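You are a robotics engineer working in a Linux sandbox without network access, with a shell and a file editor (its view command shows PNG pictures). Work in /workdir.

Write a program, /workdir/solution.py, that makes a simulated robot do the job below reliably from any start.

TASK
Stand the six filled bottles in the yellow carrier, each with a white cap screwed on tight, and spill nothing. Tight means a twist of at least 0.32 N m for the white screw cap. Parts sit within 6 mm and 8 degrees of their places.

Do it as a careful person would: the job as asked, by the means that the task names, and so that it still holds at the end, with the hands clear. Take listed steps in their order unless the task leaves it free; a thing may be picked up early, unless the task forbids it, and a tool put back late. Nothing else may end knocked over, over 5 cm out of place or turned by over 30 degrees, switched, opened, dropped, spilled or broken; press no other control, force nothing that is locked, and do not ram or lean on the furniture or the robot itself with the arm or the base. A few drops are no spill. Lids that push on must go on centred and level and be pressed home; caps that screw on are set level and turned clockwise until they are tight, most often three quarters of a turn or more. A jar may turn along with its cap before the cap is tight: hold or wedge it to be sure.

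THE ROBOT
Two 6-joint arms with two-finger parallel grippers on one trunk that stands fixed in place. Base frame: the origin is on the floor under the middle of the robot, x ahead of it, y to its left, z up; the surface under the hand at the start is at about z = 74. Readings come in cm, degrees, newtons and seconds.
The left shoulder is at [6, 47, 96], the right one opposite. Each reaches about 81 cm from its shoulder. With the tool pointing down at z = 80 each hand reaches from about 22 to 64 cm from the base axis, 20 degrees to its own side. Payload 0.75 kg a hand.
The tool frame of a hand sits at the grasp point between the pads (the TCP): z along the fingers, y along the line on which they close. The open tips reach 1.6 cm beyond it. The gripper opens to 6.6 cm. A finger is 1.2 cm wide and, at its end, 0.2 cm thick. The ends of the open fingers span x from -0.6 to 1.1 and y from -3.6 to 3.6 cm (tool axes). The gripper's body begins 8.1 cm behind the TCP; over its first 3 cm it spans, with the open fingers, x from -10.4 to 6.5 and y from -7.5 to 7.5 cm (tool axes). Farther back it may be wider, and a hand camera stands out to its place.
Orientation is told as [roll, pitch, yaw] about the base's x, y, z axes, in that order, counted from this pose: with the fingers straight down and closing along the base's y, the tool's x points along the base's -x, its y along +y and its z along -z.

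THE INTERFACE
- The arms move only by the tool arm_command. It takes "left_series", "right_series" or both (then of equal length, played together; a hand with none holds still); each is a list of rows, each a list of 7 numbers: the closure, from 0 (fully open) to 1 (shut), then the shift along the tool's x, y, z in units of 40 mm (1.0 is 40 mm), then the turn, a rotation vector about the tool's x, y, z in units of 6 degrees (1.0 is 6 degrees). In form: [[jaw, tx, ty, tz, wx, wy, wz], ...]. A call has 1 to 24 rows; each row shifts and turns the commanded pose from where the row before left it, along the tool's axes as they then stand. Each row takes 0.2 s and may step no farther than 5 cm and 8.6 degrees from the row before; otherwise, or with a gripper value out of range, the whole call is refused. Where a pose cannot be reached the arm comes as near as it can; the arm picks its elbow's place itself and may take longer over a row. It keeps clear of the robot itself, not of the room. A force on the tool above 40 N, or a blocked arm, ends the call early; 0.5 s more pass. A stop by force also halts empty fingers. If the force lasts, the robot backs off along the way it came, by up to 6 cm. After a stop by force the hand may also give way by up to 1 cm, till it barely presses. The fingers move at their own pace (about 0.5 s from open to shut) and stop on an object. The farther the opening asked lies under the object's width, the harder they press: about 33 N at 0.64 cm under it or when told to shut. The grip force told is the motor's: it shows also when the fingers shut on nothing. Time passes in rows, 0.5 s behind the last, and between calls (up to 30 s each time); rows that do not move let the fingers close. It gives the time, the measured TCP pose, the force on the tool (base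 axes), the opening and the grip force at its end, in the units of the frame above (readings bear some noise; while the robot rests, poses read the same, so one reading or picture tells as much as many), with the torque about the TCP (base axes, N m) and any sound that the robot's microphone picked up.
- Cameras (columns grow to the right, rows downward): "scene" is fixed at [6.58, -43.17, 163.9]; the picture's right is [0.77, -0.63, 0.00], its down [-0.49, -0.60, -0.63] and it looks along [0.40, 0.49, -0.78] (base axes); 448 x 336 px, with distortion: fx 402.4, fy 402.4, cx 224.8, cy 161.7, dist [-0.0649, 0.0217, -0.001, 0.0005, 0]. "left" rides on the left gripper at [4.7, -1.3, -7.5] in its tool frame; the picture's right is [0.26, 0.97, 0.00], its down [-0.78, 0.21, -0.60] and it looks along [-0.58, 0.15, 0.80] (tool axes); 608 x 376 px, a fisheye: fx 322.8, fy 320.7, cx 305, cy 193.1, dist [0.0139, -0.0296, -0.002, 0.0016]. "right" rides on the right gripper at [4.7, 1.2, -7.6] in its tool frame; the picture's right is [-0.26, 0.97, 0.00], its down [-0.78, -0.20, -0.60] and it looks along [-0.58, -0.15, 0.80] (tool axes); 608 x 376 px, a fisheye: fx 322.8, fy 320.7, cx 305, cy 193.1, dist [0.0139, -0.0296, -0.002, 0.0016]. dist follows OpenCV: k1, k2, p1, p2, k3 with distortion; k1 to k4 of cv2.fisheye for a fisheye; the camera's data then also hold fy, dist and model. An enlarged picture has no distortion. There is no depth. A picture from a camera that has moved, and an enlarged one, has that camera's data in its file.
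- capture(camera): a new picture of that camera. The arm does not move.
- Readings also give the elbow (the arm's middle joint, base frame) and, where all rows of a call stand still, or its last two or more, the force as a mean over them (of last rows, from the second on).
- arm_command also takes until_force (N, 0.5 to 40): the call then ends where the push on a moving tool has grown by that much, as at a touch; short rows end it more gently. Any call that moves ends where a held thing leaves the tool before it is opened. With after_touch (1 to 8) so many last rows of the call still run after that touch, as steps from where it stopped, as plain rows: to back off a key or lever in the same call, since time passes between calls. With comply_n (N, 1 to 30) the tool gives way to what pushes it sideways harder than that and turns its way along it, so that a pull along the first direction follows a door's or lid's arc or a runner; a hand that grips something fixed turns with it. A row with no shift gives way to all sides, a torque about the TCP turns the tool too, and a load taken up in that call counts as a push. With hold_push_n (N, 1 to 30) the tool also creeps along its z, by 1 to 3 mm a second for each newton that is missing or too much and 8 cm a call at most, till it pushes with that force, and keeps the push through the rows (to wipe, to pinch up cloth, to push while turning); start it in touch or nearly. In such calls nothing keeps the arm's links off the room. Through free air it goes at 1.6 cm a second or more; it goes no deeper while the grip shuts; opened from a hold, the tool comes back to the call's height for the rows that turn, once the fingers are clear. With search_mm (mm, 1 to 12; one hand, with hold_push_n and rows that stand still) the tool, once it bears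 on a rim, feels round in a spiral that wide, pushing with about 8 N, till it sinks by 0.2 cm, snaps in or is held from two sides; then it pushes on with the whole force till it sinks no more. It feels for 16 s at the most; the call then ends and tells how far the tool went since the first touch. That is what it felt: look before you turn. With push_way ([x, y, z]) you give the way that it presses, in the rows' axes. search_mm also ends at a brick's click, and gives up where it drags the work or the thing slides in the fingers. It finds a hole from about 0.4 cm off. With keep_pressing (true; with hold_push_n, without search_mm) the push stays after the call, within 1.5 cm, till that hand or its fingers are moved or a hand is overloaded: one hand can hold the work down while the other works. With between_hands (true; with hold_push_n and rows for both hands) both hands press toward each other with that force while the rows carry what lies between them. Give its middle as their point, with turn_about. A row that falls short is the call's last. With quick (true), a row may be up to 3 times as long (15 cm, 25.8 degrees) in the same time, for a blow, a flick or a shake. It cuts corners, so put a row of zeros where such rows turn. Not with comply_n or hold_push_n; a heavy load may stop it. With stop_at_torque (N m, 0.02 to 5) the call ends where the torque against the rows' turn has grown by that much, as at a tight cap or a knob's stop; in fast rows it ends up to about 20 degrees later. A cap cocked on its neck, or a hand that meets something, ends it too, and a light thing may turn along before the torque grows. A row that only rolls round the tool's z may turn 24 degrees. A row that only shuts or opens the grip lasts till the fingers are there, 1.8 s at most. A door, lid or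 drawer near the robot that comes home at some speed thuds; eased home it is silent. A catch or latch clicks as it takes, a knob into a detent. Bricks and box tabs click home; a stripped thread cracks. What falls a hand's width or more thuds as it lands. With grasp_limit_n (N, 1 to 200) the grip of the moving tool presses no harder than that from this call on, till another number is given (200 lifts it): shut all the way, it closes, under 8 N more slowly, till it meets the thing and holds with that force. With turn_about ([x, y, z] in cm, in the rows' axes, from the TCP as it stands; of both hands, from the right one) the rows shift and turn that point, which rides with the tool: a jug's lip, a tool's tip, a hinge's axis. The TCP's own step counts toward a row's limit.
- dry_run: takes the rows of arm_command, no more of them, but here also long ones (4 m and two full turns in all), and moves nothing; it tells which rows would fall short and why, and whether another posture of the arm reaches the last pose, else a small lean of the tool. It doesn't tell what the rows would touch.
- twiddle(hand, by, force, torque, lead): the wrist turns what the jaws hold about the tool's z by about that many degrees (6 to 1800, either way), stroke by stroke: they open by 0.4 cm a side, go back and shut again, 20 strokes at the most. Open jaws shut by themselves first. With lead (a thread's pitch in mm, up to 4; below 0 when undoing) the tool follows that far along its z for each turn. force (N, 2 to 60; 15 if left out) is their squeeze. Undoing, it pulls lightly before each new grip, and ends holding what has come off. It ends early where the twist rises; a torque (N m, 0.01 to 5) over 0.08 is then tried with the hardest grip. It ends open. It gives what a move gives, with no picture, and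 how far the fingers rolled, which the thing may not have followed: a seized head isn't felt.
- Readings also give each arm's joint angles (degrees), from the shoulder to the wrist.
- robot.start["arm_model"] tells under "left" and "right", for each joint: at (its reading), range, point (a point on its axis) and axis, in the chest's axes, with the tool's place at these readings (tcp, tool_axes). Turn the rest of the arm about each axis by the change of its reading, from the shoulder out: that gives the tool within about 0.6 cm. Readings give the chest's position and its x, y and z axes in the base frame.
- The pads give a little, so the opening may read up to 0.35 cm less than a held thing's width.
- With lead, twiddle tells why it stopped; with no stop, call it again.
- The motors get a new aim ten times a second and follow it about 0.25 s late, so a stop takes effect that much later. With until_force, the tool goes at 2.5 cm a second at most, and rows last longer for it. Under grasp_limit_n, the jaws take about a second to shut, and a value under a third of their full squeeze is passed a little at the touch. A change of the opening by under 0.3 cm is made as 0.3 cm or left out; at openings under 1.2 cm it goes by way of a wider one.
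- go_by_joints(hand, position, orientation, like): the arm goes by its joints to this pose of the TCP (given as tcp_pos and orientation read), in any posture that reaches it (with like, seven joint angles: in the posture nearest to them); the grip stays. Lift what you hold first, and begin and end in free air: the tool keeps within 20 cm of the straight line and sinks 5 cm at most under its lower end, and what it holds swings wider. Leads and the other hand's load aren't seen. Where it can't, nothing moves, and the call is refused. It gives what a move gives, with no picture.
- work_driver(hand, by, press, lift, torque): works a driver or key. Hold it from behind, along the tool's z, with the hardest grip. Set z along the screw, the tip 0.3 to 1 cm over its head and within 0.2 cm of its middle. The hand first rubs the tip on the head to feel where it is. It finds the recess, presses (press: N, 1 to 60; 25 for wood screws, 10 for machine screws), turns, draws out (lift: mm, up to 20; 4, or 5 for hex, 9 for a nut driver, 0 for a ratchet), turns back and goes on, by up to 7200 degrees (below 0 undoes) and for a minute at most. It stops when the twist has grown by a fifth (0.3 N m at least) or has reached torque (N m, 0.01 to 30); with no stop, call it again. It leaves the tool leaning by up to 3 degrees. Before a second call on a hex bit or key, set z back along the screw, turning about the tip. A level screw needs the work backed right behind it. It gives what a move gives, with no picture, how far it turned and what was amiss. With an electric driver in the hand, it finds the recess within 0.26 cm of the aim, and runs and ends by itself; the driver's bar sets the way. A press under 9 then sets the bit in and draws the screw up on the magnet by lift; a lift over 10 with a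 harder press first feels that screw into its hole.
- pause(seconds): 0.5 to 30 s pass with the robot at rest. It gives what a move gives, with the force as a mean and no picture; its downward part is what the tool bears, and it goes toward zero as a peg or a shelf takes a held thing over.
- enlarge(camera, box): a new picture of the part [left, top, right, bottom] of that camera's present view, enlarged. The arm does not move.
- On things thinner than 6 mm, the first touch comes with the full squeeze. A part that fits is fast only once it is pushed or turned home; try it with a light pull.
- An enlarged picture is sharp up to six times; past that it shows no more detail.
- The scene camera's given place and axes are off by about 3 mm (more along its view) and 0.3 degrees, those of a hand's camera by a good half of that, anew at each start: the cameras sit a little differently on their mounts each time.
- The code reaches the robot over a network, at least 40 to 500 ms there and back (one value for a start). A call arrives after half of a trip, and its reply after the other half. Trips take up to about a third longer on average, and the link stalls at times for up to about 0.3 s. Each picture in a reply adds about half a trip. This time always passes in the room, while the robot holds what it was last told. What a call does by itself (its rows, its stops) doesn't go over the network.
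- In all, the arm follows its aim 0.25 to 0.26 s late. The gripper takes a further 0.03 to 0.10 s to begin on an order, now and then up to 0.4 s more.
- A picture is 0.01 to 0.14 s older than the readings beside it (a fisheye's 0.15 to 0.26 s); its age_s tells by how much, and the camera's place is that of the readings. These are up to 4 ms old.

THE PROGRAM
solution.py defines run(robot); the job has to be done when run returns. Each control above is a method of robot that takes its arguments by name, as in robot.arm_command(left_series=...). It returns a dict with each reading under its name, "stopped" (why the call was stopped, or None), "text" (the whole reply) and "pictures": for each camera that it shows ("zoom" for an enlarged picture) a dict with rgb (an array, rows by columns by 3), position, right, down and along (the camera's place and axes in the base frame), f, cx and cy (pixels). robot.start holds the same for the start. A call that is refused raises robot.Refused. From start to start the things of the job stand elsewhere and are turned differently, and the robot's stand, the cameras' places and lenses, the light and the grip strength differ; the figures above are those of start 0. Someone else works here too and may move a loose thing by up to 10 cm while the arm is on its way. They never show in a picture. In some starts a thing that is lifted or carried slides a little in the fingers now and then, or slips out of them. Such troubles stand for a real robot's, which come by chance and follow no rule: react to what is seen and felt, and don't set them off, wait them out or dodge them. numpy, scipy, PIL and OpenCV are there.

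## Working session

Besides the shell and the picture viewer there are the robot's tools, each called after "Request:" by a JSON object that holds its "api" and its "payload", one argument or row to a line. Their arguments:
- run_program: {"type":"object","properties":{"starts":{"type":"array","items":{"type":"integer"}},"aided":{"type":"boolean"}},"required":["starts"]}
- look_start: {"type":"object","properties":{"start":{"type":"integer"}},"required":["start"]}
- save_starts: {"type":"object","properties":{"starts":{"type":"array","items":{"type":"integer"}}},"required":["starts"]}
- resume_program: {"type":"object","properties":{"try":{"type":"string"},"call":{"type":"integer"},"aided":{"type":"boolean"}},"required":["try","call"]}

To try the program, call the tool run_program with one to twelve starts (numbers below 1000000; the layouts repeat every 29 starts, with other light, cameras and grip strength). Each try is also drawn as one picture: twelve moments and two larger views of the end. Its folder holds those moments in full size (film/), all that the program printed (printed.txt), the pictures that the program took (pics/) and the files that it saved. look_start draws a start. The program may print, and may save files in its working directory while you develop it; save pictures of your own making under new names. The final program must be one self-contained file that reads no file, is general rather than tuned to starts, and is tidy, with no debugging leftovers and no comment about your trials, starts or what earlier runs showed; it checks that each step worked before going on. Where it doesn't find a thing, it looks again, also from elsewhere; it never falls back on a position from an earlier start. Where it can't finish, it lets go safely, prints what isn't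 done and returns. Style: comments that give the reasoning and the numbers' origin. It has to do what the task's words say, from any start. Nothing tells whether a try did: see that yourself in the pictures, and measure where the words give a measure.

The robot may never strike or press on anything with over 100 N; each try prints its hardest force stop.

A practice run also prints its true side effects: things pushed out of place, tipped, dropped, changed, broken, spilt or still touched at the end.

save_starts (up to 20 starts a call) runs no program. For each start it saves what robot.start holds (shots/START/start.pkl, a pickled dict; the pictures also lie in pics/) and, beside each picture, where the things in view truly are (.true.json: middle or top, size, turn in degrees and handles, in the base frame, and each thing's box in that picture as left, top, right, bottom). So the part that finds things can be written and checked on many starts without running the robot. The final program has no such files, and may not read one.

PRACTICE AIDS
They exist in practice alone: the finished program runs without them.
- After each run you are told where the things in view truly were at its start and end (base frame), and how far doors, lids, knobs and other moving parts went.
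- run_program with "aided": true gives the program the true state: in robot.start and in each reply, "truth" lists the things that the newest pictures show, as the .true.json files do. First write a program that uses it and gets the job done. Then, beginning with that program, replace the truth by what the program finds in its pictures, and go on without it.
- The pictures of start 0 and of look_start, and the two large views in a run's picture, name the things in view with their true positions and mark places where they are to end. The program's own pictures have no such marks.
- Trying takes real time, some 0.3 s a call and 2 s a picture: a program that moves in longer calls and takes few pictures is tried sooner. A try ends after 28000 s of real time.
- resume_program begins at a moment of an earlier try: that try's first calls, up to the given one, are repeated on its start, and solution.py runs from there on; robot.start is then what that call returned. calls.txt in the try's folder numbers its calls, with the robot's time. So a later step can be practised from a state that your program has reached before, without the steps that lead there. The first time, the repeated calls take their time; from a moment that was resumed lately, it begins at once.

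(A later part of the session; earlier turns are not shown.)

```bash
cd /workdir; cat dev/src/e_plan.py
```

```text
# ---------------------------------------------------------------------------------- planning

CEILING = 102.5         # free of the bottles (99.3) and of the leaflet behind them (100.5)
STAND_OFF = 6.0         # how far back along the tool a hand stops to look before it grips
NECK_GAP, CAP_GAP = 5.0, 4.6
PAD_MIDDLE = 0.6        # beyond the TCP
MARGINS = 1.2, 0.6      # room to keep round a hand: a generous one, and one for tight places
LOW_LIFT = 2.3          # a foot this high passes over loose caps
HIGH_LIFT = 11.2        # and this high it passes 2 cm over the carrier's rim

Grip = namedtuple('Grip', 'arm thing axes')
Carry = namedtuple('Carry', 'arm bottle goal dip path')
Capping = namedtuple('Capping', 'capper hold pick')


class World:
    """What stands where. A bottle is given by the middle of its mouth, a cap by that of its top."""

    def __init__(self, carrier, board, bottles, caps):
        self.carrier, self.board, self.bottles, self.caps = carrier, board, list(bottles), list(caps)

    def moved(self, thing, *place):
        """The world with a thing put at place, or taken out if none is given."""
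        def swap(things):
            return [new for old in things for new in (place if old is thing else [old])]
        return World(self.carrier, self.board, swap(self.bottles), swap(self.caps))

    def cells(self):
        """Where the mouths of the six stowed bottles belong."""
        plan = grid([-0.5, 0.5], [-1, 0, 1], [0]) * CELL_PITCH
        return placed(self.carrier, plan + (CELL_FLOOR + BOTTLE_HEIGHT) * Z)

    def unstowed(self):
        return [bottle for bottle in self.bottles if box_distance(bottle[:2], self.carrier, CARRIER_SIZE) > 0]

    def free_cells(self):
        """The cells to fill next: the far row first, as a filled near row bars the way to it."""
        free = [cell for cell in self.cells() if gap_to(self.bottles, cell) > BOTTLE_RADIUS]
        return [cell for cell in free if cell[0] > max(other[0] for other in free) - CELL_PITCH / 2]

    def spots(self, step, radius, height):
        """Places on the board where a thing of this radius fits, and how much room it has there."""
        reach = BOARD_SIZE[:2] / 2 - radius - 0.3
        places = placed(self.board, grid(*[np.linspace(-r, r, int(2 * r / step) + 1) for r in reach], [0]))
        places[:, 2] = BOARD_TOP + height
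        room = np.min([gap_to(self.bottles, places) - BOTTLE_RADIUS, gap_to(self.caps, places) - CAP_RADIUS,
                       box_distance(places[:, :2], self.carrier, CARRIER_SIZE)], 0) - radius
        return places[room > 0.8], room[room > 0.8]

    def room(self, arm, joints, gap):
        """How far the arm stays from everything at these joints; -inf where they are not usable."""
        points, radii = body(arm, np.nan_to_num(joints), gap)
        x, y, z = np.moveaxis(points, -1, 0)
        # The leaflet leans back from 3 cm behind the board. Only fingers may come near the ground.
        leaflet = np.maximum(self.board[0] + 18.5 + 0.45 * (z - TABLE) - x, np.abs(y - self.board[1]) - 25)
        room = np.where(np.arange(len(radii)) < 2 * finger_points(gap, 1)[..., 0].size, np.inf,
                        np.minimum(z - BOARD_TOP, leaflet))
        room = np.minimum(room, np.maximum(x - 18.3, z - 83.3))     # the robot's own platform
        room = np.minimum(room, box_distance(points, self.carrier, CARRIER_SIZE))
        for a, b, c in self.bottles:
            radius = np.clip(c - z - 0.2, CAP_RADIUS, BOTTLE_RADIUS)
            room = np.minimum(room, np.maximum(np.hypot(x - a, y - b) - radius, z - c - CAP_RISE))
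        for a, b, c in self.caps:
            room = np.minimum(room, np.maximum(np.hypot(x - a, y - b) - CAP_RADIUS, z - c))
        return np.where(usable(joints), (room - radii).min(-1), -np.inf)


def gap_to(things, places):
    """The distance on the plan from places to the nearest of things."""
    return np.min([length((places - thing)[..., :2]) for thing in things] + [np.full(places.shape[:-1], 99.0)], 0)


def raised(joints, degrees):
    """The hands work at shoulder height, so this one joint lifts them straight up from anywhere."""
    return joints - np.multiply.outer(degrees, [0, 1, 0, 0, 0, 0])


def lowest(arm, joints):
    points, radii = body(arm, joints, FULL_GAP)
    return (points[..., 2] - radii).min(-1)


def overhead(arm, joints):
    """These joints, raised just enough to be above everything."""
    options = raised(joints, np.arange(0, 60, 2.0))
    return options[np.argmax(lowest(arm, options) > CEILING)]


def room_to_grip(world, arm, position, axes, gap):
    """The least room on the way to each of these grips: down from above, then along the tool."""
    line = arm.solve(position - np.multiply.outer([0, STAND_OFF / 2, STAND_OFF], axes[..., 2]), axes)
    descent = raised(line[-1][None], np.arange(3, 28, 3.0)[:, None])
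    return world.room(arm, np.concatenate([line, descent]), gap).min(0)


def top_grip(mouth, axes):
    """The TCP for holding a neck or its cap: the pads' middle 0.5 cm under the mouth."""
    return mouth - 0.5 * Z - PAD_MIDDLE * axes[..., 2]


def waist_grip(mouth, axes):
    return mouth + (WAIST_HEIGHT - BOTTLE_HEIGHT) * Z - PAD_MIDDLE * axes[..., 2]


def cap_grip(top, axes):
    """The TCP for taking a loose cap, with the finger tips 0.25 cm off the ground."""
    height = 0.25 - CAP_HEIGHT - 1.6 * axes[..., 2, 2] - 0.85 * axes[..., 2, 0]
    return top - 1.1 * axes[..., 2] * [1, 1, 0] + height[..., None] * Z


def route(world, start, goal, low):
    """The corners of a short and roomy way for a bottle, or None; a high one passes over the carrier."""
    nodes = np.vstack([start, goal, placed(world.board, grid(np.linspace(-12, 12, 11), np.linspace(-29, 29, 21), [0])),
                       world.cells(), placed(world.carrier, grid([-12, 12], [-CELL_PITCH, 0, CELL_PITCH], [0]))])[:, :2]
    legs = nodes - nodes[:, None]

    def passes(things, radius):
        nearest = np.full(legs.shape[:2], 99.0)
        for thing in things:
            offset = (thing[:2] - nodes)[:, None]
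            share = np.clip((offset * legs).sum(-1) / np.maximum((legs * legs).sum(-1), 1e-9), 0, 1)
            nearest = np.minimum(nearest, length(offset - share[..., None] * legs))
        return nearest - radius - BOTTLE_RADIUS

    room, toll = passes(world.bottles, BOTTLE_RADIUS), 1.0
    if low:
        walls = box_points(-CARRIER_SIZE[:2] / 2, CARRIER_SIZE[:2] / 2, 2.5)
        room = np.minimum(room, passes(placed(world.carrier, np.c_[walls, 0 * walls[:, 0]]), 0.2))
        toll = 1 + 2 * (passes(world.caps, CAP_RADIUS) < 0.5)   # should it slip, it had better land flat
    # Neighbours in the carrier leave 0.8 cm; 5 cm for each corner keeps the way simple.
    cost = np.where(room > 0.4, 5 + length(legs) * (toll + 3 * np.maximum(2.5 - room, 0) ** 2), 0)
    total, before = dijkstra(cost, indices=0, return_predecessors=True)
    if not np.isfinite(total[1]):
        return None
    way = [1]
    while way[-1]:
        way.append(before[way[-1]])
    return nodes[way[::-1]]


def carry_joints(arm, mouth, dip, swing):
    """The joints that hold a bottle's mouth here, the hand swung aside from the arm's direction."""
    axes = tool_axes(bearing(mouth - arm.shoulder) + swing, dip)
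    return arm.solve(top_grip(mouth, axes), axes)


def carry_path(arm, mouths, dip, swings, lean):
    """The joints along a bottle's way, for a shoulder that starts at this lean.

    Once the shoulder leans beyond its lifting limit it has to stay there: the hand then brings
    the bottle inward by swinging farther aside.
    """
    path, farther = [], np.copysign(np.arange(0, 130, 0.5), swings[0])
    for mouth, swing in zip(mouths, swings):
        options = carry_joints(arm, mouth, dip, swing + farther)
        path.append(options[np.argmax((options[:, 1] >= lean) | (lean < LIFTING_LIMIT))])
        lean = path[-1][1] if lean < LIFTING_LIMIT else max(lean, options[0, 1])


def room_at_top(world, arm, mouth, joints):
    """The room for taking a bottle by its top, or leaving it, with the tool as these joints turn it."""
    axes = arm.chain(np.nan_to_num(joints))[1]
    return np.where(usable(joints), room_to_grip(world, arm, top_grip(mouth, axes), axes, NECK_GAP), -np.inf)


def plan_carry(world, arms, bottle, goal, lift, margin):
    """How to take a bottle by its top to goal: the joints along the lifted way, or None.

    The tool keeps its dip, so the bottle stays upright, and swings freely about the vertical.
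    """
    others = world.moved(bottle)
    corners = route(others, bottle, goal, lift == LOW_LIFT)
    if corners is None:
        return None
    plan = np.vstack([corners[0]] + [between(a, b, int(length(b - a) / 1.2) + 1)
                                     for a, b in zip(corners[:-1], corners[1:])])
    mouths = np.c_[plan, np.full(len(plan), BOARD_TOP + BOTTLE_HEIGHT + lift)]
    dips, swings = grid(np.arange(30, 61, 5.0), np.arange(-40, 41, 10.0)).T

    def ease(arm, end, over):
        """Room counts most; then a bent elbow and wrist and a shoulder with strength to spare."""
        joints = carry_joints(arm, over, dips, swings)
        room, joints = room_at_top(others, arm, end, joints), np.nan_to_num(joints)
        strain = np.maximum(joints[:, 1] - LIFTING_LIMIT + 2, 0)
        score = np.minimum(room, 2.5) + np.minimum(joints[:, [2, 4]], [50, 35]).sum(1) / 30 - strain / 6
        return np.where(room > margin, score, -np.inf)

    options = []
    for arm in arms:
        firsts, lasts = ease(arm, bottle, mouths[0]), ease(arm, goal, mouths[-1])
        leans = carry_joints(arm, bottle, dips, swings)[:, 1] + 1.5      # as it sags under the load
        for a, b in np.argwhere((dips[:, None] == dips) & np.isfinite(firsts)[:, None]):
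            # From far out the swing at the goal is not free, and the way is the last resort.
            last = lasts[b] if leans[a] < LIFTING_LIMIT else -5 if a == b else -np.inf
            score = firsts[a] + last - abs(dips[a] - 42) / 20 - abs(swings[a] - swings[b]) / 60 - abs(swings[b]) / 200
            if np.isfinite(score):
                options.append((-score, arm, dips[a], np.linspace(swings[a], swings[b], len(mouths)), leans[a]))
    for _, arm, dip, swung, lean in sorted(options, key=lambda option: option[0])[:40]:
        path = carry_path(arm, mouths, dip, swung, lean)
        if min(others.room(arm, path, 3.0).min(), room_at_top(others, arm, goal, path[-1:])[0]) > margin:
            return Carry(arm, bottle, goal, dip, path)
    return None


def plan_stowing(world, arms, bottle, margin):
    """The way into a free cell, the one hardest to reach first."""
    for cell in sorted(world.free_cells(), key=lambda c: -min(length(c - arm.shoulder) for arm in arms)):
        carry = plan_carry(world, arms, bottle, cell, HIGH_LIFT, margin)
        if carry:
            return carry
    return None


def plan_hold(world, arm, bottle, margin):
    """A grip on the waist. It dips by only 10 degrees, to stay under the hand that caps."""
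    axes = tool_axes(arm.sign * np.arange(-10, 121, 5.0), 10.0)
    position = waist_grip(bottle, axes)
    room = room_to_grip(world.moved(bottle), arm, position, axes, FULL_GAP)
    joints = np.nan_to_num(arm.solve(position, axes))
    ease = np.minimum(room, 3) + np.minimum(joints[:, [2, 4]], [55, 45]).sum(1) / 30 - np.abs(joints[:, 3:]).max(1) / 100
    return Grip(arm, bottle, axes[np.where(room > margin, ease, -np.inf).argmax()]) if room.max() > margin else None


def plan_pick(world, arm, cap, margin, dip=90.0):
    """A grip on a loose cap; only an upright one will do for screwing it on."""
    swings = np.arange(0, 360, 15.0) if dip == 90 else np.arange(-60, 61, 10.0)
    axes = tool_axes(bearing(cap - arm.shoulder) + swings, dip)
    room = room_to_grip(world.moved(cap), arm, cap_grip(cap, axes), axes, CAP_GAP)
    ease = np.minimum(room, 3) - np.abs(np.nan_to_num(arm.solve(cap_grip(cap, axes), axes)[:, 5])) / 200
    return Grip(arm, cap, axes[ease.argmax()]) if room.max() > margin else None


def reaches_over(arm, mouth):
    """Whether the upright tool can work over this mouth: 5 cm short of its limit at that height."""
    return length((mouth - arm.shoulder)[..., :2]) < 50.5


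def plan_capping(world, arms, bottle, capped, margin):
    """Who holds this bottle and who caps it, with which cap (if it has none yet), or None."""
    for capper, holder in permutations(arms):
        hold = reaches_over(capper, bottle) and plan_hold(world, holder, bottle, margin)
        if not hold:
            continue
        if capped:
            return Capping(capper, hold, None)
        # Caps near the carrier go first: stowed bottles will crowd them.
        for cap in sorted(world.caps, key=lambda top: box_distance(top[:2], world.carrier, CARRIER_SIZE)):
            pick = plan_pick(world, capper, cap, margin)
            if pick:
                return Capping(capper, hold, pick)
    return None


def plan_round(world, arms, bottles, capped, margin):
    """For one of these bottles: the way to a work place (None if it stands on one) and the capping."""
    options = [(0, bottle, bottle) for bottle in bottles]
    for bottle in bottles:
        spots, room = world.moved(bottle).spots(2.0, BOTTLE_RADIUS, BOTTLE_HEIGHT)
        # The holder needs the spot within 76 cm of its shoulder.
        good = (np.any([reaches_over(arm, spots) for arm in arms], 0) & (length(spots - bottle) > 2)
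                & np.all([length(spots - arm.shoulder) < 76 for arm in arms], 0))
        cost = length(spots - bottle) + 4 * np.maximum(3.5 - room, 0) + 0.5 * spots[:, 0]
        options += [(cost[(spots == spot).all(1)][0], bottle, spot)
                    for spot in peaks(spots[good], -cost[good], -np.inf, 2.5)]
    for _, bottle, spot in sorted(options, key=lambda option: option[0]):
        then = world.moved(bottle, spot)
        capping = plan_capping(then, arms, spot, capped, margin)
        carry = capping and spot is not bottle and plan_carry(world, arms, bottle, spot, LOW_LIFT, margin)
        if capping and (carry or spot is bottle) and plan_stowing(then, arms, spot, margin):
            return carry, capping
    return None


def plan_cap_move(world, arms, bottles, capped, margin):
    """Grips to take up and set down a cap that is in the way or that no upright tool can get at."""
    for cap in world.caps:
        without = world.moved(cap)
        plan = plan_round(without, arms, bottles, True, margin)
        if not plan:
            continue
        carry, capping = plan
        then = without.moved(carry.bottle, carry.goal, carry.bottle) if carry else without
        spots, room = then.spots(2.0, CAP_RADIUS, CAP_HEIGHT)
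        ease = np.minimum(room, 4) + np.minimum(gap_to(then.bottles, spots), 15) - length(spots - cap) / 20
        ease[length((spots - capping.capper.shoulder)[:, :2]) > 55] = -np.inf
        for spot in peaks(spots, ease, -np.inf, 3.0)[:12]:
            if not capped and not plan_pick(then, capping.capper, spot, margin + 0.5):
                continue
            for dip, arm in product((70.0, 90.0, 55.0, 45.0), arms):
                grips = plan_pick(world, arm, cap, margin, dip), plan_pick(without, arm, spot, margin, dip)
                if all(grips):
                    return grips
    return None


def plan_cap_return(world, arm):
    """Where to set down a cap that is left in the upright hand."""
    spots, room = world.spots(2.0, CAP_RADIUS, CAP_HEIGHT)
    ease = np.minimum(room, 4) + np.minimum(gap_to(world.bottles, spots), 15)
    for spot in peaks(spots, ease, -np.inf, 3.0):
        grip = plan_pick(world, arm, spot, MARGINS[0])
        if grip:
            return grip
    raise Trouble('there is no room to set the cap down')
```

```bash
cd /workdir; sed -n 1,260p dev/src/f_job.py
```

```text
# ----------------------------------------------------------------------------------- the job

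# Places of the right hand's camera and its roll; the left hand's are the mirror image. The first
# set turns every joint widely while the carrier stays in sight, as the calibration needs.
CARRIER_VIEWS = [((22, -5, 114), 0), ((24, 6, 116), 50), ((21, 4, 118), 150), ((26, -24, 118), 140),
                 ((40, -20, 116), 30), ((30, -31, 116), -100), ((54, -39, 116), -110)]
SIDE_VIEWS = [(30, -44, 126), (22, -18, 126), (32, -12, 121)]

BOTTLE_SQUEEZE = 19     # holds about 0.5 N m at the waist; the thin wall gives way at about 25 N
CAP_SQUEEZE = 200       # no limit
# The task asks for 0.32 N m. The twist is read to about 0.03, so twice that is added at the least.
ENOUGH_TWIST, AMPLE_TWIST = 0.38, 0.44
LOAD_SAG = 1.1          # how far a hand sinks under a full bottle


class Job:
    def __init__(self, robot):
        self.link = Link(robot)
        self.arms = [Arm(self.link, 'right'), Arm(self.link, 'left')]
        self.world = None
        self.capped = []        # the capped bottles outside the carrier
        self.tight = False      # whether the cap last put on was felt to be tight
        self.filled = set()     # the cells that hold a bottle

    def other(self, arm):
        return self.arms[arm is self.arms[0]]

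    # ---- getting about

    def travel(self, arm, goal):
        """Up, across above everything, and down to goal."""
        start, end = overhead(arm, arm.joints), overhead(arm, goal)
        for extra in (0, 5, 10, 18, 30):
            if lowest(arm, raised(between(start, end, 24), extra)).min() > CEILING - 0.5:
                break
        arm.glide(raised(start, extra), raised(end, extra), goal)

    def park(self, arm, roll=PARKED[5]):
        self.travel(arm, np.r_[PARKED[:5], roll])

    def let_go(self, arm, gap):
        """Open and draw the fingers back along the tool."""
        arm.open(gap)
        position, axes = arm.pose()
        arm.line(position - STAND_OFF * axes[:, 2], axes, 0.8)

    def approach(self, arm, position, axes, gap=None):
        """Stop short of a grip and give the picture from there. It looks before it goes down, too."""
        near = arm.solve(position - STAND_OFF * axes[:, 2], axes)
        above = overhead(arm, near)
        self.travel(arm, above)
        if gap:
            arm.open(gap)
        if near[1] - above[1] > 4:
            self.check(self.look(arm))
        arm.glide(near, step=2.5)
        return self.check(self.look(arm))

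    # ---- looking

    def look(self, arm, whole=False):
        self.link.call('pause', seconds=0.5)    # a picture is up to 0.26 s old
        view = View(arm, self.link.call('capture', camera=arm.name)['pictures'][arm.name])
        if not whole:
            view.hide_hands(self.other(arm))
        return view

    def look_from(self, arm, eye, target, roll=0):
        """A list with the view from eye (mirrored for the left hand); empty if that is out of reach."""
        joints = arm.aimed_at(np.multiply(eye, [1, arm.sign, 1]), target, arm.sign * roll)
        if not usable(joints) or room_between(arm, joints, self.other(arm)) < 4:
            return []
        self.travel(arm, joints)
        return [self.look(arm)]

    def look_over(self, arm, target):
        """A view from the arm's own side and from about 45 degrees above."""
        for roll, (back, aside) in product((0, 60, 120), ((22, 18), (14, 26), (24, 6))):
            eye = max(target[0] - back, 20), min(arm.sign * target[1] - aside, 4), 116
            for view in self.look_from(arm, eye, target, roll):
                return view
        raise Trouble(f'the {arm.name} hand cannot look at {np.round(target)}')

    def check(self, view):
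        """Stop if a bottle that this picture should show is not there."""
        blue, seen = blueness([view], np.reshape(self.world.unstowed(), (-1, 3)))
        if ((seen > 0.4) & (blue < 0.4)).any():
            raise Trouble('a bottle is not where it was')
        return view

    def is_capped(self, bottle):
        return any(bottle is other for other in self.capped)

    def shapes(self, bottle):
        return [CAPPED_BOTTLE, SCREWED_CAP] if self.is_capped(bottle) else [BOTTLE]

    def locate(self, arm, bottle):
        """Where a bottle stands now, by a view of all of it."""
        view = self.check(self.look_over(arm, bottle - 10 * Z))
        pose, support = fit([view], self.shapes(bottle), upright(bottle), [1, 1, 0, 0, 0, 0], (16, 10, 6, 4, 2.5))
        if support[0] < 0.3:
            raise Trouble('the bottle is not where it was')
        return pose

    def sweep(self, arm, carrier):
        """Views of the arm's side of the table and of the strip in front of the carrier."""
        side = carrier[0] - 4, np.clip(carrier[1] - 23 * arm.sign, -32, 32), 82
        views = [view for eye in SIDE_VIEWS for view in self.look_from(arm, eye, side)]
        return views + self.look_from(arm, (22, -5, 120), (carrier[0] - 12, carrier[1], 76))

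    def circle(self, arm, carrier):
        return [view for eye, roll in CARRIER_VIEWS for view in self.look_from(arm, eye, carrier[:3] + 5 * Z, roll)]

    def calibrate(self):
        """Calibrate both arms and take stock."""
        for arm in self.arms:
            self.park(arm)
        views, carrier = [], upright([48, 0, BOARD_TOP])     # only where to look first
        for arm in self.arms:
            for eye, roll in CARRIER_VIEWS:
                views += self.look_from(arm, eye, carrier[:3] + 5 * Z, roll)
                spotted = spot_carrier(views)
                carrier = carrier if spotted is None else spotted
            views += self.sweep(arm, carrier)
            self.park(arm)
        carrier, board, support = calibrate(self.arms, views, carrier)
        if np.median(support) < 0.4:
            raise Trouble('the carrier is not found')
        self.world = World(carrier, board, [], [])
        if not self.take_stock(views):
            self.survey()

    def survey(self):
        """Find everything anew; from more sides as long as something is missing."""
        views = []
        for arm in self.arms:
            if not arm.holding:
                arm.open()
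            self.park(arm)
        for tour in (self.sweep, self.circle):
            for arm in self.arms:
                views += tour(arm, self.world.carrier)
                self.park(arm)
            if self.take_stock(views):
                return

    def take_stock(self, views):
        """Renew the world from these views, and tell whether all twelve things are accounted for."""
        carrier, board = find_carrier(views, self.world.carrier), self.world.board
        bottles, caps = find_things(views, carrier, board, self.world.unstowed(), self.world.caps)
        self.capped = [bottle for bottle in bottles if has_cap(views, bottle)]
        self.world = World(carrier, board, bottles, caps)
        cells = self.world.cells()
        self.filled |= {i for i, cell in enumerate(cells) if has_cap(views, cell)}
        self.world.bottles += [cells[i] for i in self.filled]
        elsewhere = len(self.capped) + len(self.filled) + sum(arm.holding for arm in self.arms)
        return len(self.world.bottles) == len(caps) + elsewhere == 6

    # ---- caps

    def take_cap(self, grip):
        arm, axes = grip.arm, grip.axes
        view = self.approach(arm, cap_grip(grip.thing, axes), axes, CAP_GAP)
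        pose, support = fit([view], [CAP], upright(grip.thing), [1, 1, 0, 0, 0, 0], (14, 8, 4, 2.5))
        if support[0] < 0.4:
            raise Trouble('the cap is not where it was')
        position = cap_grip(pose[:3], axes)
        arm.line(position - 1.5 * axes[:, 2], axes)
        arm.line(position, axes, 0.8)
        arm.settle(position, axes, 0.12, 0.15)
        arm.shut(CAP_SQUEEZE)
        if abs(arm.gap - 3.0) < 0.3:
            self.world = self.world.moved(grip.thing)
            arm.line(position - STAND_OFF * axes[:, 2], axes, 1.0)
        if abs(arm.gap - 3.0) >= 0.3:
            self.let_go(arm, CAP_GAP)
            raise Trouble('the cap is not in the fingers')

    def put_cap(self, grip):
        arm, axes = grip.arm, grip.axes
        position = cap_grip(grip.thing, axes)
        self.approach(arm, position, axes)
        arm.line(position + Z, axes)
        arm.line(position, axes, 0.5)
        self.let_go(arm, CAP_GAP)
        self.park(arm)

    # ---- carrying

    def sight(self, arm, bottle, axes):
        """Stop short of a bottle's top and find its mouth as this hand's own errors place it."""
        pose = upright(bottle)
        for confirmed in (False, True):
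            view = self.approach(arm, top_grip(pose[:3], axes), axes, NECK_GAP)
            seen, support = fit([view], self.shapes(bottle), pose, [0.25, 0.25, 0.2, 0, 0, 0], (14, 8, 4, 2.5))
            if confirmed or (support[0] > 0.4 and length(seen - pose) < 0.8):
                return seen[:3]
            pose = self.locate(arm, bottle)     # the close view shows too little to settle a doubt

    def carry(self, plan):
        """Take a bottle by its neck or its cap and stand it at the plan's goal."""
        arm, bottle, capped = plan.arm, plan.bottle, self.is_capped(plan.bottle)
        lifted, axes = arm.chain(plan.path[0])[:2]
        position = top_grip(self.sight(arm, bottle, axes), axes)
        arm.line(position, axes, 1.2)
        arm.settle(position, axes)
        arm.shut(CAP_SQUEEZE if capped else BOTTLE_SQUEEZE)
        if abs(arm.gap - (3.0 if capped else 2.55)) > 0.3:
            self.let_go(arm, NECK_GAP)
            raise Trouble('the bottle is not in the fingers')
        self.world = self.world.moved(bottle)
        try:
            arm.line(lifted + LOAD_SAG * Z, axes, 0.8)
            arm.settle(lifted, axes, 0.3, 0.4)
            arm.follow(plan.path)
            if box_distance(plan.goal[:2], self.world.carrier, CARRIER_SIZE) < 0:
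                self.lower_into_cell(plan)
            else:
                self.set_down(arm, *self.holding_at(plan, plan.goal))
        except Trouble:
            if arm.holding:
                self.bring_back(plan, position)
            raise
        finally:
            self.let_go(arm, NECK_GAP)
        self.world.bottles.append(plan.goal)
        self.park(arm)

    def holding_at(self, plan, mouth):
        """The tool's pose that brings the carried bottle's mouth to this place.

        Where the shoulder is too weak to draw the bottle in, the hand swings aside to do it.
        """
        arm = plan.arm
        axes = tool_axes(bearing(arm.pose()[1][:, 2]) + sorted(np.arange(-40, 41, 2.0), key=abs), plan.dip)
        lean = arm.solve(top_grip(mouth, axes), axes)[:, 1]
        room = self.world.room(arm, arm.solve(top_grip(np.r_[mouth[:2], plan.goal[2]], axes), axes), NECK_GAP)
        able = (lean > arm.joints[1] - 0.6) | (arm.joints[1] < LIFTING_LIMIT)
        axes = axes[np.argmax(able & (room > 0.3))]
        return top_grip(mouth, axes), axes

    def set_down(self, arm, position, axes):
        """Lower the held bottle till the ground bears it: the hand then stays up though told to sink."""
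        arm.line(position + 0.8 * Z, axes, 0.8)
        arm.settle(position + 0.8 * Z, axes, 0.25, 0.4)
        arm.line(position - LOAD_SAG * Z, axes, 0.4)
        if not arm.holding:
            raise Trouble('the bottle has slipped out')
        if arm.pose()[0][2] - position[2] > 1.5:
            raise Trouble('something is under the bottle')

    def bring_back(self, plan, position):
        """After a trouble, return along the way that was clear and stand the bottle where it stood."""
        arm = plan.arm
        positions, axes = arm.chain(plan.path)[:2]
        nearest = length((positions - arm.pose()[0])[:, :2]).argmin()
        arm.line(positions[nearest], axes[nearest], 0.8)
        arm.settle(positions[nearest], axes[nearest], 0.3, 0.4)
        arm.follow(plan.path[nearest::-1])
        self.set_down(arm, position, axes[0])
```

```bash
cd /workdir; sed -n 261,500p dev/src/f_job.py; cat dev/z_dev.py; cat dev/lg.py
```

```text
    def aim_at_cell(self, plan, cell):
        """By the other hand's camera: the shifts that bring the bottle's mouth and its foot over the cell."""
        position, axes = plan.arm.pose()
        mouth = position - top_grip(np.zeros(3), axes)
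        view = self.look_over(self.other(plan.arm), plan.goal - 13 * Z)
        carrier, support = fit([view], [CARRIER], self.world.carrier, [0.4, 0.4, 0, 0, 0, 1], (8, 5, 3, 2.5))
        if support[0] < 0.25:
            raise Trouble('the carrier is not where it was')
        self.world.carrier = carrier
        pose = fit([view], [CAPPED_BOTTLE], upright(mouth), [0.2, 0.2, 0.3, 1.5, 1.5, 0], (16, 10, 6, 4, 2.5))[0]
        goal = self.world.cells()[cell]
        return mouth + goal - pose[:3], (goal - placed(pose, -BOTTLE_HEIGHT * Z)) * [1, 1, 0] + mouth

    def lower_into_cell(self, plan):
        """Bring the foot over the cell and lower it in stages, feeling for the rim and the dividers."""
        arm, cell = plan.arm, length(self.world.cells() - plan.goal).argmin()
        height = BOARD_TOP + BOTTLE_HEIGHT + HIGH_LIFT
        for _ in range(3):
            for _ in range(3):
                before = arm.pose()
                home, entry = self.aim_at_cell(plan, cell)
                position, axes = self.holding_at(plan, np.r_[entry[:2], height])
                arm.settle(position, axes, 0.2, 0.5)
                if length((entry - before[0] + top_grip(np.zeros(3), before[1]))[:2]) < 1.0:
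                    break
            for depth in (3.5, 7.0):
                arm.line(position - depth * Z, axes, 0.6)
                if arm.pose()[0][2] > position[2] - depth + 1.0:
                    break
            else:
                return self.set_down(arm, top_grip(home, axes), axes)
            arm.line(position + LOAD_SAG * Z, axes, 0.8)
        raise Trouble('the bottle does not go into the cell')

    # ---- capping

    def hold(self, grip):
        """Take the bottle by its waist without shifting it, and give the place of its mouth."""
        arm, axes = grip.arm, grip.axes
        pose = self.locate(arm, grip.thing)
        view = self.approach(arm, waist_grip(pose[:3], axes), axes, FULL_GAP)
        pose, support = fit([view], self.shapes(grip.thing)[:1], pose, [0.15, 0.15, 0.1, 0, 0, 0], (14, 8, 4, 2.5))
        if support[0] < 0.1:
            raise Trouble('the bottle is not where it was')
        position = waist_grip(pose[:3], axes)
        arm.settle(position - STAND_OFF * axes[:, 2], axes, 0.25, 0.4)
        arm.line(position, axes, 1.0)
        arm.settle(position, axes, 0.15, 0.3)
        arm.shut(BOTTLE_SQUEEZE)
        if not 4.3 < arm.gap < 5.6:
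            raise Trouble('the bottle is not in the fingers')
        return np.r_[pose[:2], grip.thing[2]]

    def set_cap(self, arm, mouth, axes):
        """Press the held cap onto the neck; give the mouth's height and the cap's top in the tool frame."""
        for _ in range(3):
            # From here the camera sees the mouth just past the held cap.
            beside = mouth - axes @ [2.0, 0, 6.0]
            self.travel(arm, arm.solve(beside, axes))
            arm.settle(beside, axes, 0.25, 0.4)
            if not arm.holding:
                raise Trouble('the cap has slipped out')
            view = self.look(arm, whole=True)
            position, now = arm.pose()
            pose, support = fit([view], [BORE], upright(mouth), [0.5, 0.5, 0, 0, 0, 0], (16, 10, 6, 4, 2.5))
            if support[0] < 0.3:
                raise Trouble('the open mouth is not seen')
            mouth = pose[:3]
            cap, cap_support = fit([view], [HELD_CAP], upright(position + 0.48 * now[:, 2]),
                                   [0.15, 0.15, 0.05, 0, 0, 0], (12, 8, 5, 3, 2.5))
            top = (cap[:3] - position) @ now
            level = mouth + CAP_HEIGHT * Z - axes @ top      # the TCP with the cap's rim at the mouth
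            arm.line(level + 1.5 * Z, axes, 1.0)
            arm.line(level + 0.6 * Z, axes, 0.5)
            arm.settle(level + 0.6 * Z, axes, 0.09, 0.25, top)
            arm.line(level - 0.2 * Z, axes, 0.3)
            for feeling in ({}, {'search_mm': 3}):
                arm.rest(8, hold_push_n=5, **feeling)
                if level[2] - arm.pose()[0][2] > 0.4:        # it sinks 0.75 cm before it meets the thread
                    return mouth, top
            arm.line(level + 3 * Z, axes, 1.0)
        raise Trouble('the cap does not go onto the neck')

    def roll(self, arm, degrees, step, **options):
        """Roll the tool clockwise (seen from above); give how far it went and whether it was stopped."""
        before, rows = arm.joints[5], int(abs(degrees) / step) + 1
        stopped = arm.send(np.tile([0, 0, 0, 0, 0, degrees / rows / 6], (rows, 1)), **options)
        return arm.sign * (arm.joints[5] - before), stopped

    def wind_back(self, arm, degrees):
        """Let go of the cap, roll back and take it again at the same place."""
        position = arm.pose()[0]
        arm.open(CAP_GAP)
        self.roll(arm, -degrees, 22)
        axes = tool_axes(bearing(-arm.pose()[1][:, 0]))
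        arm.settle(position, axes, 0.12, 0.15)
        arm.shut(CAP_SQUEEZE)
        if abs(arm.gap - 3.0) > 0.3:
            raise Trouble('the cap is not in the fingers')
        return arm.pose()[0][2] - position[2]

    def tighten(self, arm):
        """Turn on in steps of 3 degrees, and give the greatest twist felt.

        Friction makes the turning hand read too much and the holding one too little: the mean is used.
        """
        twists = [0]
        while len(twists) <= 16 and max(twists) < AMPLE_TWIST:
            arm.send([[0, 0, 0, 0, 0, 0.5], [0] * 6, [0] * 6])
            twists.append((arm.reading('torque')[2] - self.other(arm).reading('torque')[2]) / 2)
        return max(twists)

    def screw(self, arm, mouth, top):
        """Turn the cap in strokes till it seats, then tighten it."""
        turned, over_top, twist = 0, top[2], 0
        while twist < 0.2:
            if turned > 900:
                raise Trouble('the cap does not take the thread')
            if 165 - arm.sign * arm.joints[5] < 50:
                over_top += self.wind_back(arm, 240)
            # A stop takes effect 0.25 s late, so the turn slows where the seat may come.
            free = 165 - arm.sign * arm.joints[5]
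            stroke, step = (min(free, 240 - turned), 12) if turned < 220 else (min(free, 140), 6)
            went, stopped = self.roll(arm, stroke, step, hold_push_n=5, stop_at_torque=0.15)
            turned += went
            if stopped:
                if 165 - arm.sign * arm.joints[5] < 45:
                    over_top += self.wind_back(arm, 120)
                twist = self.tighten(arm)
                turned += 48
        if arm.pose()[0][2] - over_top - mouth[2] > CAP_RISE + 0.45:
            raise Trouble('the cap is cocked')
        if twist < ENOUGH_TWIST:
            raise Trouble('the cap slips before it is tight')

    def cap_bottle(self, plan):
        capper, holder, bottle = plan.capper, plan.hold.arm, plan.hold.thing
        # Rolled this far back, the wrist has over 300 degrees left for the first stroke.
        axes = tool_axes(bearing(bottle - capper.shoulder) + 150)
        if plan.pick:
            self.take_cap(plan.pick)
            self.park(capper, -150 * capper.sign)
        try:
            mouth = self.hold(plan.hold)
            try:
                mouth, top = self.set_cap(capper, mouth, axes) if plan.pick else self.regrip_cap(capper, mouth, axes)
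                try:
                    self.screw(capper, mouth, top)
                finally:
                    self.let_go(capper, CAP_GAP)
            finally:
                self.park(capper)
        finally:
            if holder.jaw:
                self.let_go(holder, FULL_GAP)
            self.park(holder)
        mouth = np.r_[mouth[:2], bottle[2]]
        self.world, self.capped, self.tight = self.world.moved(bottle, mouth), [mouth], True

    def regrip_cap(self, arm, mouth, axes):
        """Take hold of a cap that already sits on the neck."""
        top = mouth + (CAP_RISE + 0.1) * Z
        view = self.approach(arm, top, axes, CAP_GAP)
        pose, support = fit([view], [HELD_CAP], upright(top), [0.2, 0.2, 0, 0, 0, 0], (14, 8, 4, 2.5))
        position = (pose[:3] if support[0] > 0.4 else top) + 0.4 * Z
        arm.line(position, axes, 1.0)
        arm.settle(position, axes, 0.12, 0.15)
        arm.shut(CAP_SQUEEZE)
        if abs(arm.gap - 3.0) > 0.3:
            self.let_go(arm, CAP_GAP)
            raise Trouble('the cap is not on the neck')
        return mouth, np.array([0, 0, arm.pose()[0][2] - top[2]])

    # ---- the whole

    def stow(self):
        for margin in MARGINS:
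            plan = plan_stowing(self.world, self.arms, self.capped[0], margin)
            if plan:
                self.carry(plan)
                self.filled.add(length(self.world.cells() - plan.goal).argmin())
                self.capped, self.tight = [], False
                return True
        return False

    def step(self):
        """Do the next thing that the table calls for."""
        for arm in self.arms:
            if arm.holding:
                return self.put_cap(plan_cap_return(self.world, arm))
        if self.capped and self.tight and self.stow():
            return
        bottles, capped = self.capped[:1] or self.world.unstowed(), bool(self.capped)
        for margin in MARGINS:
            plan = plan_round(self.world, self.arms, bottles, capped, margin)
            if plan:
                carry, capping = plan
                if carry:
                    self.carry(carry)
                    self.capped = [carry.goal] if capped else []
                if not (capped and self.tight):
                    self.cap_bottle(capping)
                self.stow()
                return
            grips = plan_cap_move(self.world, self.arms, bottles, capped, margin)
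            if grips:
                self.take_cap(grips[0])
                return self.put_cap(grips[1])
        raise Trouble('no way to go on is found')

    def work(self):
        for _ in range(6):
            try:
                self.survey() if self.world else self.calibrate()
                while len(self.filled) < 6:
                    self.step()
                return
            except Trouble as trouble:
                print('Looking again:', trouble)


def run(robot):
    Job(robot).work()


# ======================= development tail (not part of the program)
import pickle, time, sys, traceback, zlib
np.set_printoptions(precision=2, suppress=True, linewidth=220)
DEV = dict(job=None, n=0, pics=[], t0=time.time(), rounds=99, truth=True, count=0, keep=None, last=None)
_LOG = open('log.txt', 'w')
def log(*a):
    j = DEV['job']
    print(f"{j.link.readings.get('clock', 0):6.1f} #{DEV['n']:<4d}" if j else '', *a, file=_LOG, flush=True)
def where(depth=2):
    names = [f.name for f in traceback.extract_stack()[:-depth] if f.name not in ('_run_code', '_run_module_as_main', '_run_module_code', 'run_path', 'w', '<module>', '<listcomp>', 'run', 'work', 'step', '_call')]
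    return '.'.join(names[-3:])
_call0 = Link.call
def _call(self, control, **k):
    t = time.time(); r = _call0(self, control, **k); DEV['n'] += 1
    if 'truth' in r and control == 'capture': DEV['last'] = r['truth'] if isinstance(r['truth'], list) else r['truth']['things']
    if control == 'arm_command':
        a = [a for a in DEV['job'].arms if a.name + '_series' in k][0]; p, R = a.pose()
        extra = [l for l in r['text'].split('\n') if not l.startswith(('left_', 'right_', 'chest', 'clock', 'left j', 'right j'))]
        o = {x: v for x, v in k.items() if 'series' not in x}
        log(' ', where(), a.name[0], len(k[a.name + '_series']), o or '', 'p', p, 'z', R[:, 2].round(3), 'q', a.joints.round(1), 'F', a.reading('force'), 'Tz', a.reading('torque')[2], DEV['job'].other(a).reading('torque')[2], 'gap', a.gap, a.reading('grasp_force'), extra or '', f'{time.time()-t:.0f}s')
    return r
Link.call = _call
def gauge(p):
    c, t = DEV['gauge']
    return np.r_[c[:2] + turn(2, c[5])[:2, :2] @ (np.array(p[:2]) - t[:2]), p[2]]
def truths(name, near, n=1):
    T = [t for t in DEV['last'] or [] if t['name'] == name]
    if not T or 'gauge' not in DEV: return 'none'
    t = min(T, key=lambda t: length(gauge(t['centre']) - near))
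    return f"{name[-6:]} {gauge(t['centre'])} top {t['foot_top_z'][1]} tilt {t['tilt']} yaw {t['yaw']}"
def peek(tag, near):
    j = DEV['job']
    if 'truth' not in j.link.robot.start or not DEV['truth']: return
    j.link.call('capture', camera='scene')
    log('TRUTH', tag, truths('filled bottle', near - 11.7 * Z), '|', truths('white screw cap', near))
_look0 = Job.look
def _look(self, arm, whole=False):
    v = _look0(self, arm, whole); tag = where(); v.index = len(DEV['pics'])
    pic = {k: x for k, x in v.picture.items() if k != 'rgb'}
    DEV['pics'].append(dict(tag=tag, whole=whole, holding=arm.holding, n=DEV['n'], arm=arm.name, pic=pic, readings={k: x for k, x in self.link.readings.items() if k not in ('pictures', 'truth', 'text')}, truth=DEV['last'], world=self.world and dict(vars(self.world)), fits=[]))
    log('LOOK', v.index, tag, arm.name)
    return v
Job.look = _look
_fit0 = fit
def fit(views, shapes, expected, spread, *a, **k):
    pose, sup = _fit0(views, shapes, expected, spread, *a, **k)
    if len(views) == 1:
        name = [n for n, x in globals().items() if x is shapes[0]][0]
        DEV['pics'][views[0].index]['fits'].append((name, np.array(expected), pose, sup))
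        log('FIT', where(), name, pose, 'moved', (pose - expected), 'sup', sup, '' if name == 'CARRIER' else truths('white screw cap', pose[:3]) if name.endswith('CAP') else truths('filled bottle', pose[:3] - 11.7 * Z))
    return pose, sup
_check0 = Job.check
def _check(self, view):
    b, s = blueness([view], np.reshape(self.world.unstowed(), (-1, 3))); log('CHECK', b[s > .2], s[s > .2])
    return _check0(self, view)
Job.check = _check
def dump():
    j = DEV['job']
    pickle.dump(dict(pics=DEV['pics'], cal={a.name: a.calibration for a in j.arms}, eye={a.name: (a.eye, a.eye_axes, a.shoulder) for a in j.arms}, gauge=DEV.get('gauge')), open('log.pkl', 'wb'))
_stock0 = Job.take_stock
def _stock(self, views):
    ok = _stock0(self, views); carrier = self.world.carrier
    if 'gauge' not in DEV:
        T = [t for p in DEV['pics'] for t in p['truth'] or [] if t['name'] == 'bottle carrier']
        if T: DEV['gauge'] = carrier.copy(), np.array(T[0]['centre'])
        for a in self.arms: log('CAL', a.name, a.calibration.round(3).tolist())
    log('STOCK', ok, carrier, 'bottles', np.round(self.world.unstowed(), 1).tolist(), 'capped', len(self.capped), 'filled', sorted(map(int, self.filled)), 'caps', np.round(self.world.caps, 1).tolist()); dump()
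    return ok
Job.take_stock = _stock
class Enough(Exception): pass
def wrap(name, after=None):
    f = getattr(Job, name)
    def w(self, *a):
        log('>>', name, *[np.round(getattr(x, k), 1) for x in a for k in ('thing', 'bottle', 'goal') if hasattr(x, k)])
        try: r = f(self, *a)
        except Trouble as t:
            log('TROUBLE', name, t); raise
        if after: after(self, a, r)
        return r
    setattr(Job, name, w)
wrap('take_cap'); wrap('put_cap'); wrap('stow'); wrap('survey'); wrap('cap_bottle')
wrap('carry', lambda j, a, r: peek('carried', a[0].goal))
wrap('hold', lambda j, a, r: peek('held', r))
wrap('set_cap', lambda j, a, r: peek('set', r[0]))
wrap('screw', lambda j, a, r: peek('screwed', a[1]))
wrap('aim_at_cell', lambda j, a, r: log('AIM', r))
def _after_step(j, a, r):
    DEV['count'] += 1
    if DEV['count'] >= DEV['rounds']: raise Enough
wrap('step', _after_step)
_init0 = Job.__init__
def _init(self, robot):
    _init0(self, robot); DEV['job'] = self
Job.__init__ = _init
_run0 = run
def run(robot):
    try: _run0(robot)
    except Enough: pass
    except Exception: log(traceback.format_exc()); print(traceback.format_exc()[-600:])
    finally:
        dump(); print('filled', len(DEV['job'].filled), 'real', round(time.time() - DEV['t0']))
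_step1 = Job.step
def _step2(self):
    _step1(self)
    if DEV.get('survey') and DEV['survey'](self): self.survey()
Job.step = _step2
"""load a run's log.pkl -> arms, views"""
import sys,pickle,time,glob; sys.path.insert(0,'dev')
from prog import *
import prog
np.set_printoptions(precision=2,suppress=True,linewidth=200)
class RB: pass
class Run:
    def __init__(s,d):
        s.d=d if '/' in d else 'runs/'+d
        L=pickle.load(open(s.d+'/log.pkl','rb')); s.L=L; s.pics=L['pics']
        s.link=Link.__new__(Link); s.link.readings={}
        s.arms={}; import os; s.files=sorted([f for f in glob.glob(s.d+'/pics/*t.png') if not os.path.basename(f).startswith('000_')],key=lambda f:int(os.path.basename(f).split('_')[0]))
        for h in ('right','left'):
            a=Arm.__new__(Arm); a.link,a.name=s.link,h; a.sign=1 if h=='right' else -1
            a.eye,a.eye_axes,a.shoulder=L['eye'][h]; a.calibration=L['cal'][h].copy(); a.jaw=0; a.came_from=np.zeros(6)
            s.arms[h]=a
    def view(s,i,hide=True):
        p=s.pics[i]; s.link.readings.update(p['readings']); pic=dict(p['pic'])
        pic['rgb']=cv2.imread(s.files[i])[:,:,::-1].copy()
        a=s.arms[p['arm']]; a.jaw=1 if p.get('holding') else 0; v=View(a,pic); hide and not p.get('whole') and v.hide_hands(s.arms["left" if p["arm"]=="right" else "right"]); v.rec=p; v.index=i
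        return v
    def gauge(s,p):
        c,t=s.L['gauge']; return np.r_[c[:2]+turn(2,c[5])[:2,:2]@(np.array(p[:2])-t[:2]),p[2]]
    def truth(s,i,name,near):
        T=[t for t in s.pics[i]['truth'] if t['name']==name]
        t=min(T,key=lambda t:length(s.gauge(t['centre'])-near)); return s.gauge(t['centre']),t
def draw(v,items,k=1,box=None,mask=True):
    im=v.picture['rgb'][:,:,::-1].copy()
    if mask: im[(v.hidden>0)]=im[(v.hidden>0)]//2+np.array([0,0,60],np.uint8)
    im=cv2.resize(im,None,fx=k,fy=k,interpolation=cv2.INTER_CUBIC)
    for it in items:
        sh,pose=it[:2]; col=it[2] if len(it)>2 else (0,0,255)
        for u in outline_in(v,sh,pose)[1]: cv2.circle(im,tuple(int(a) for a in (u*k+(k-1)/2).round()),0 if k<2 else 1,col,-1)
        if len(it)<3:
            e=Edges(v,sh,pose,2.5)
            for u,m in zip(e.pixels,e.misses()):
                if abs(m)<1: cv2.circle(im,tuple(int(a) for a in (u*k+(k-1)/2).round()),1,(0,255,0),-1)
    if box: im=im[box[1]*k:box[3]*k,box[0]*k:box[2]*k]
    return im
def mont(ims,n,f='dev/a.png'):
    ims=list(ims)
    while len(ims)%n: ims.append(ims[0]*0)
    cv2.imwrite(f,np.vstack([np.hstack(ims[i:i+n]) for i in range(0,len(ims),n)]))
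```

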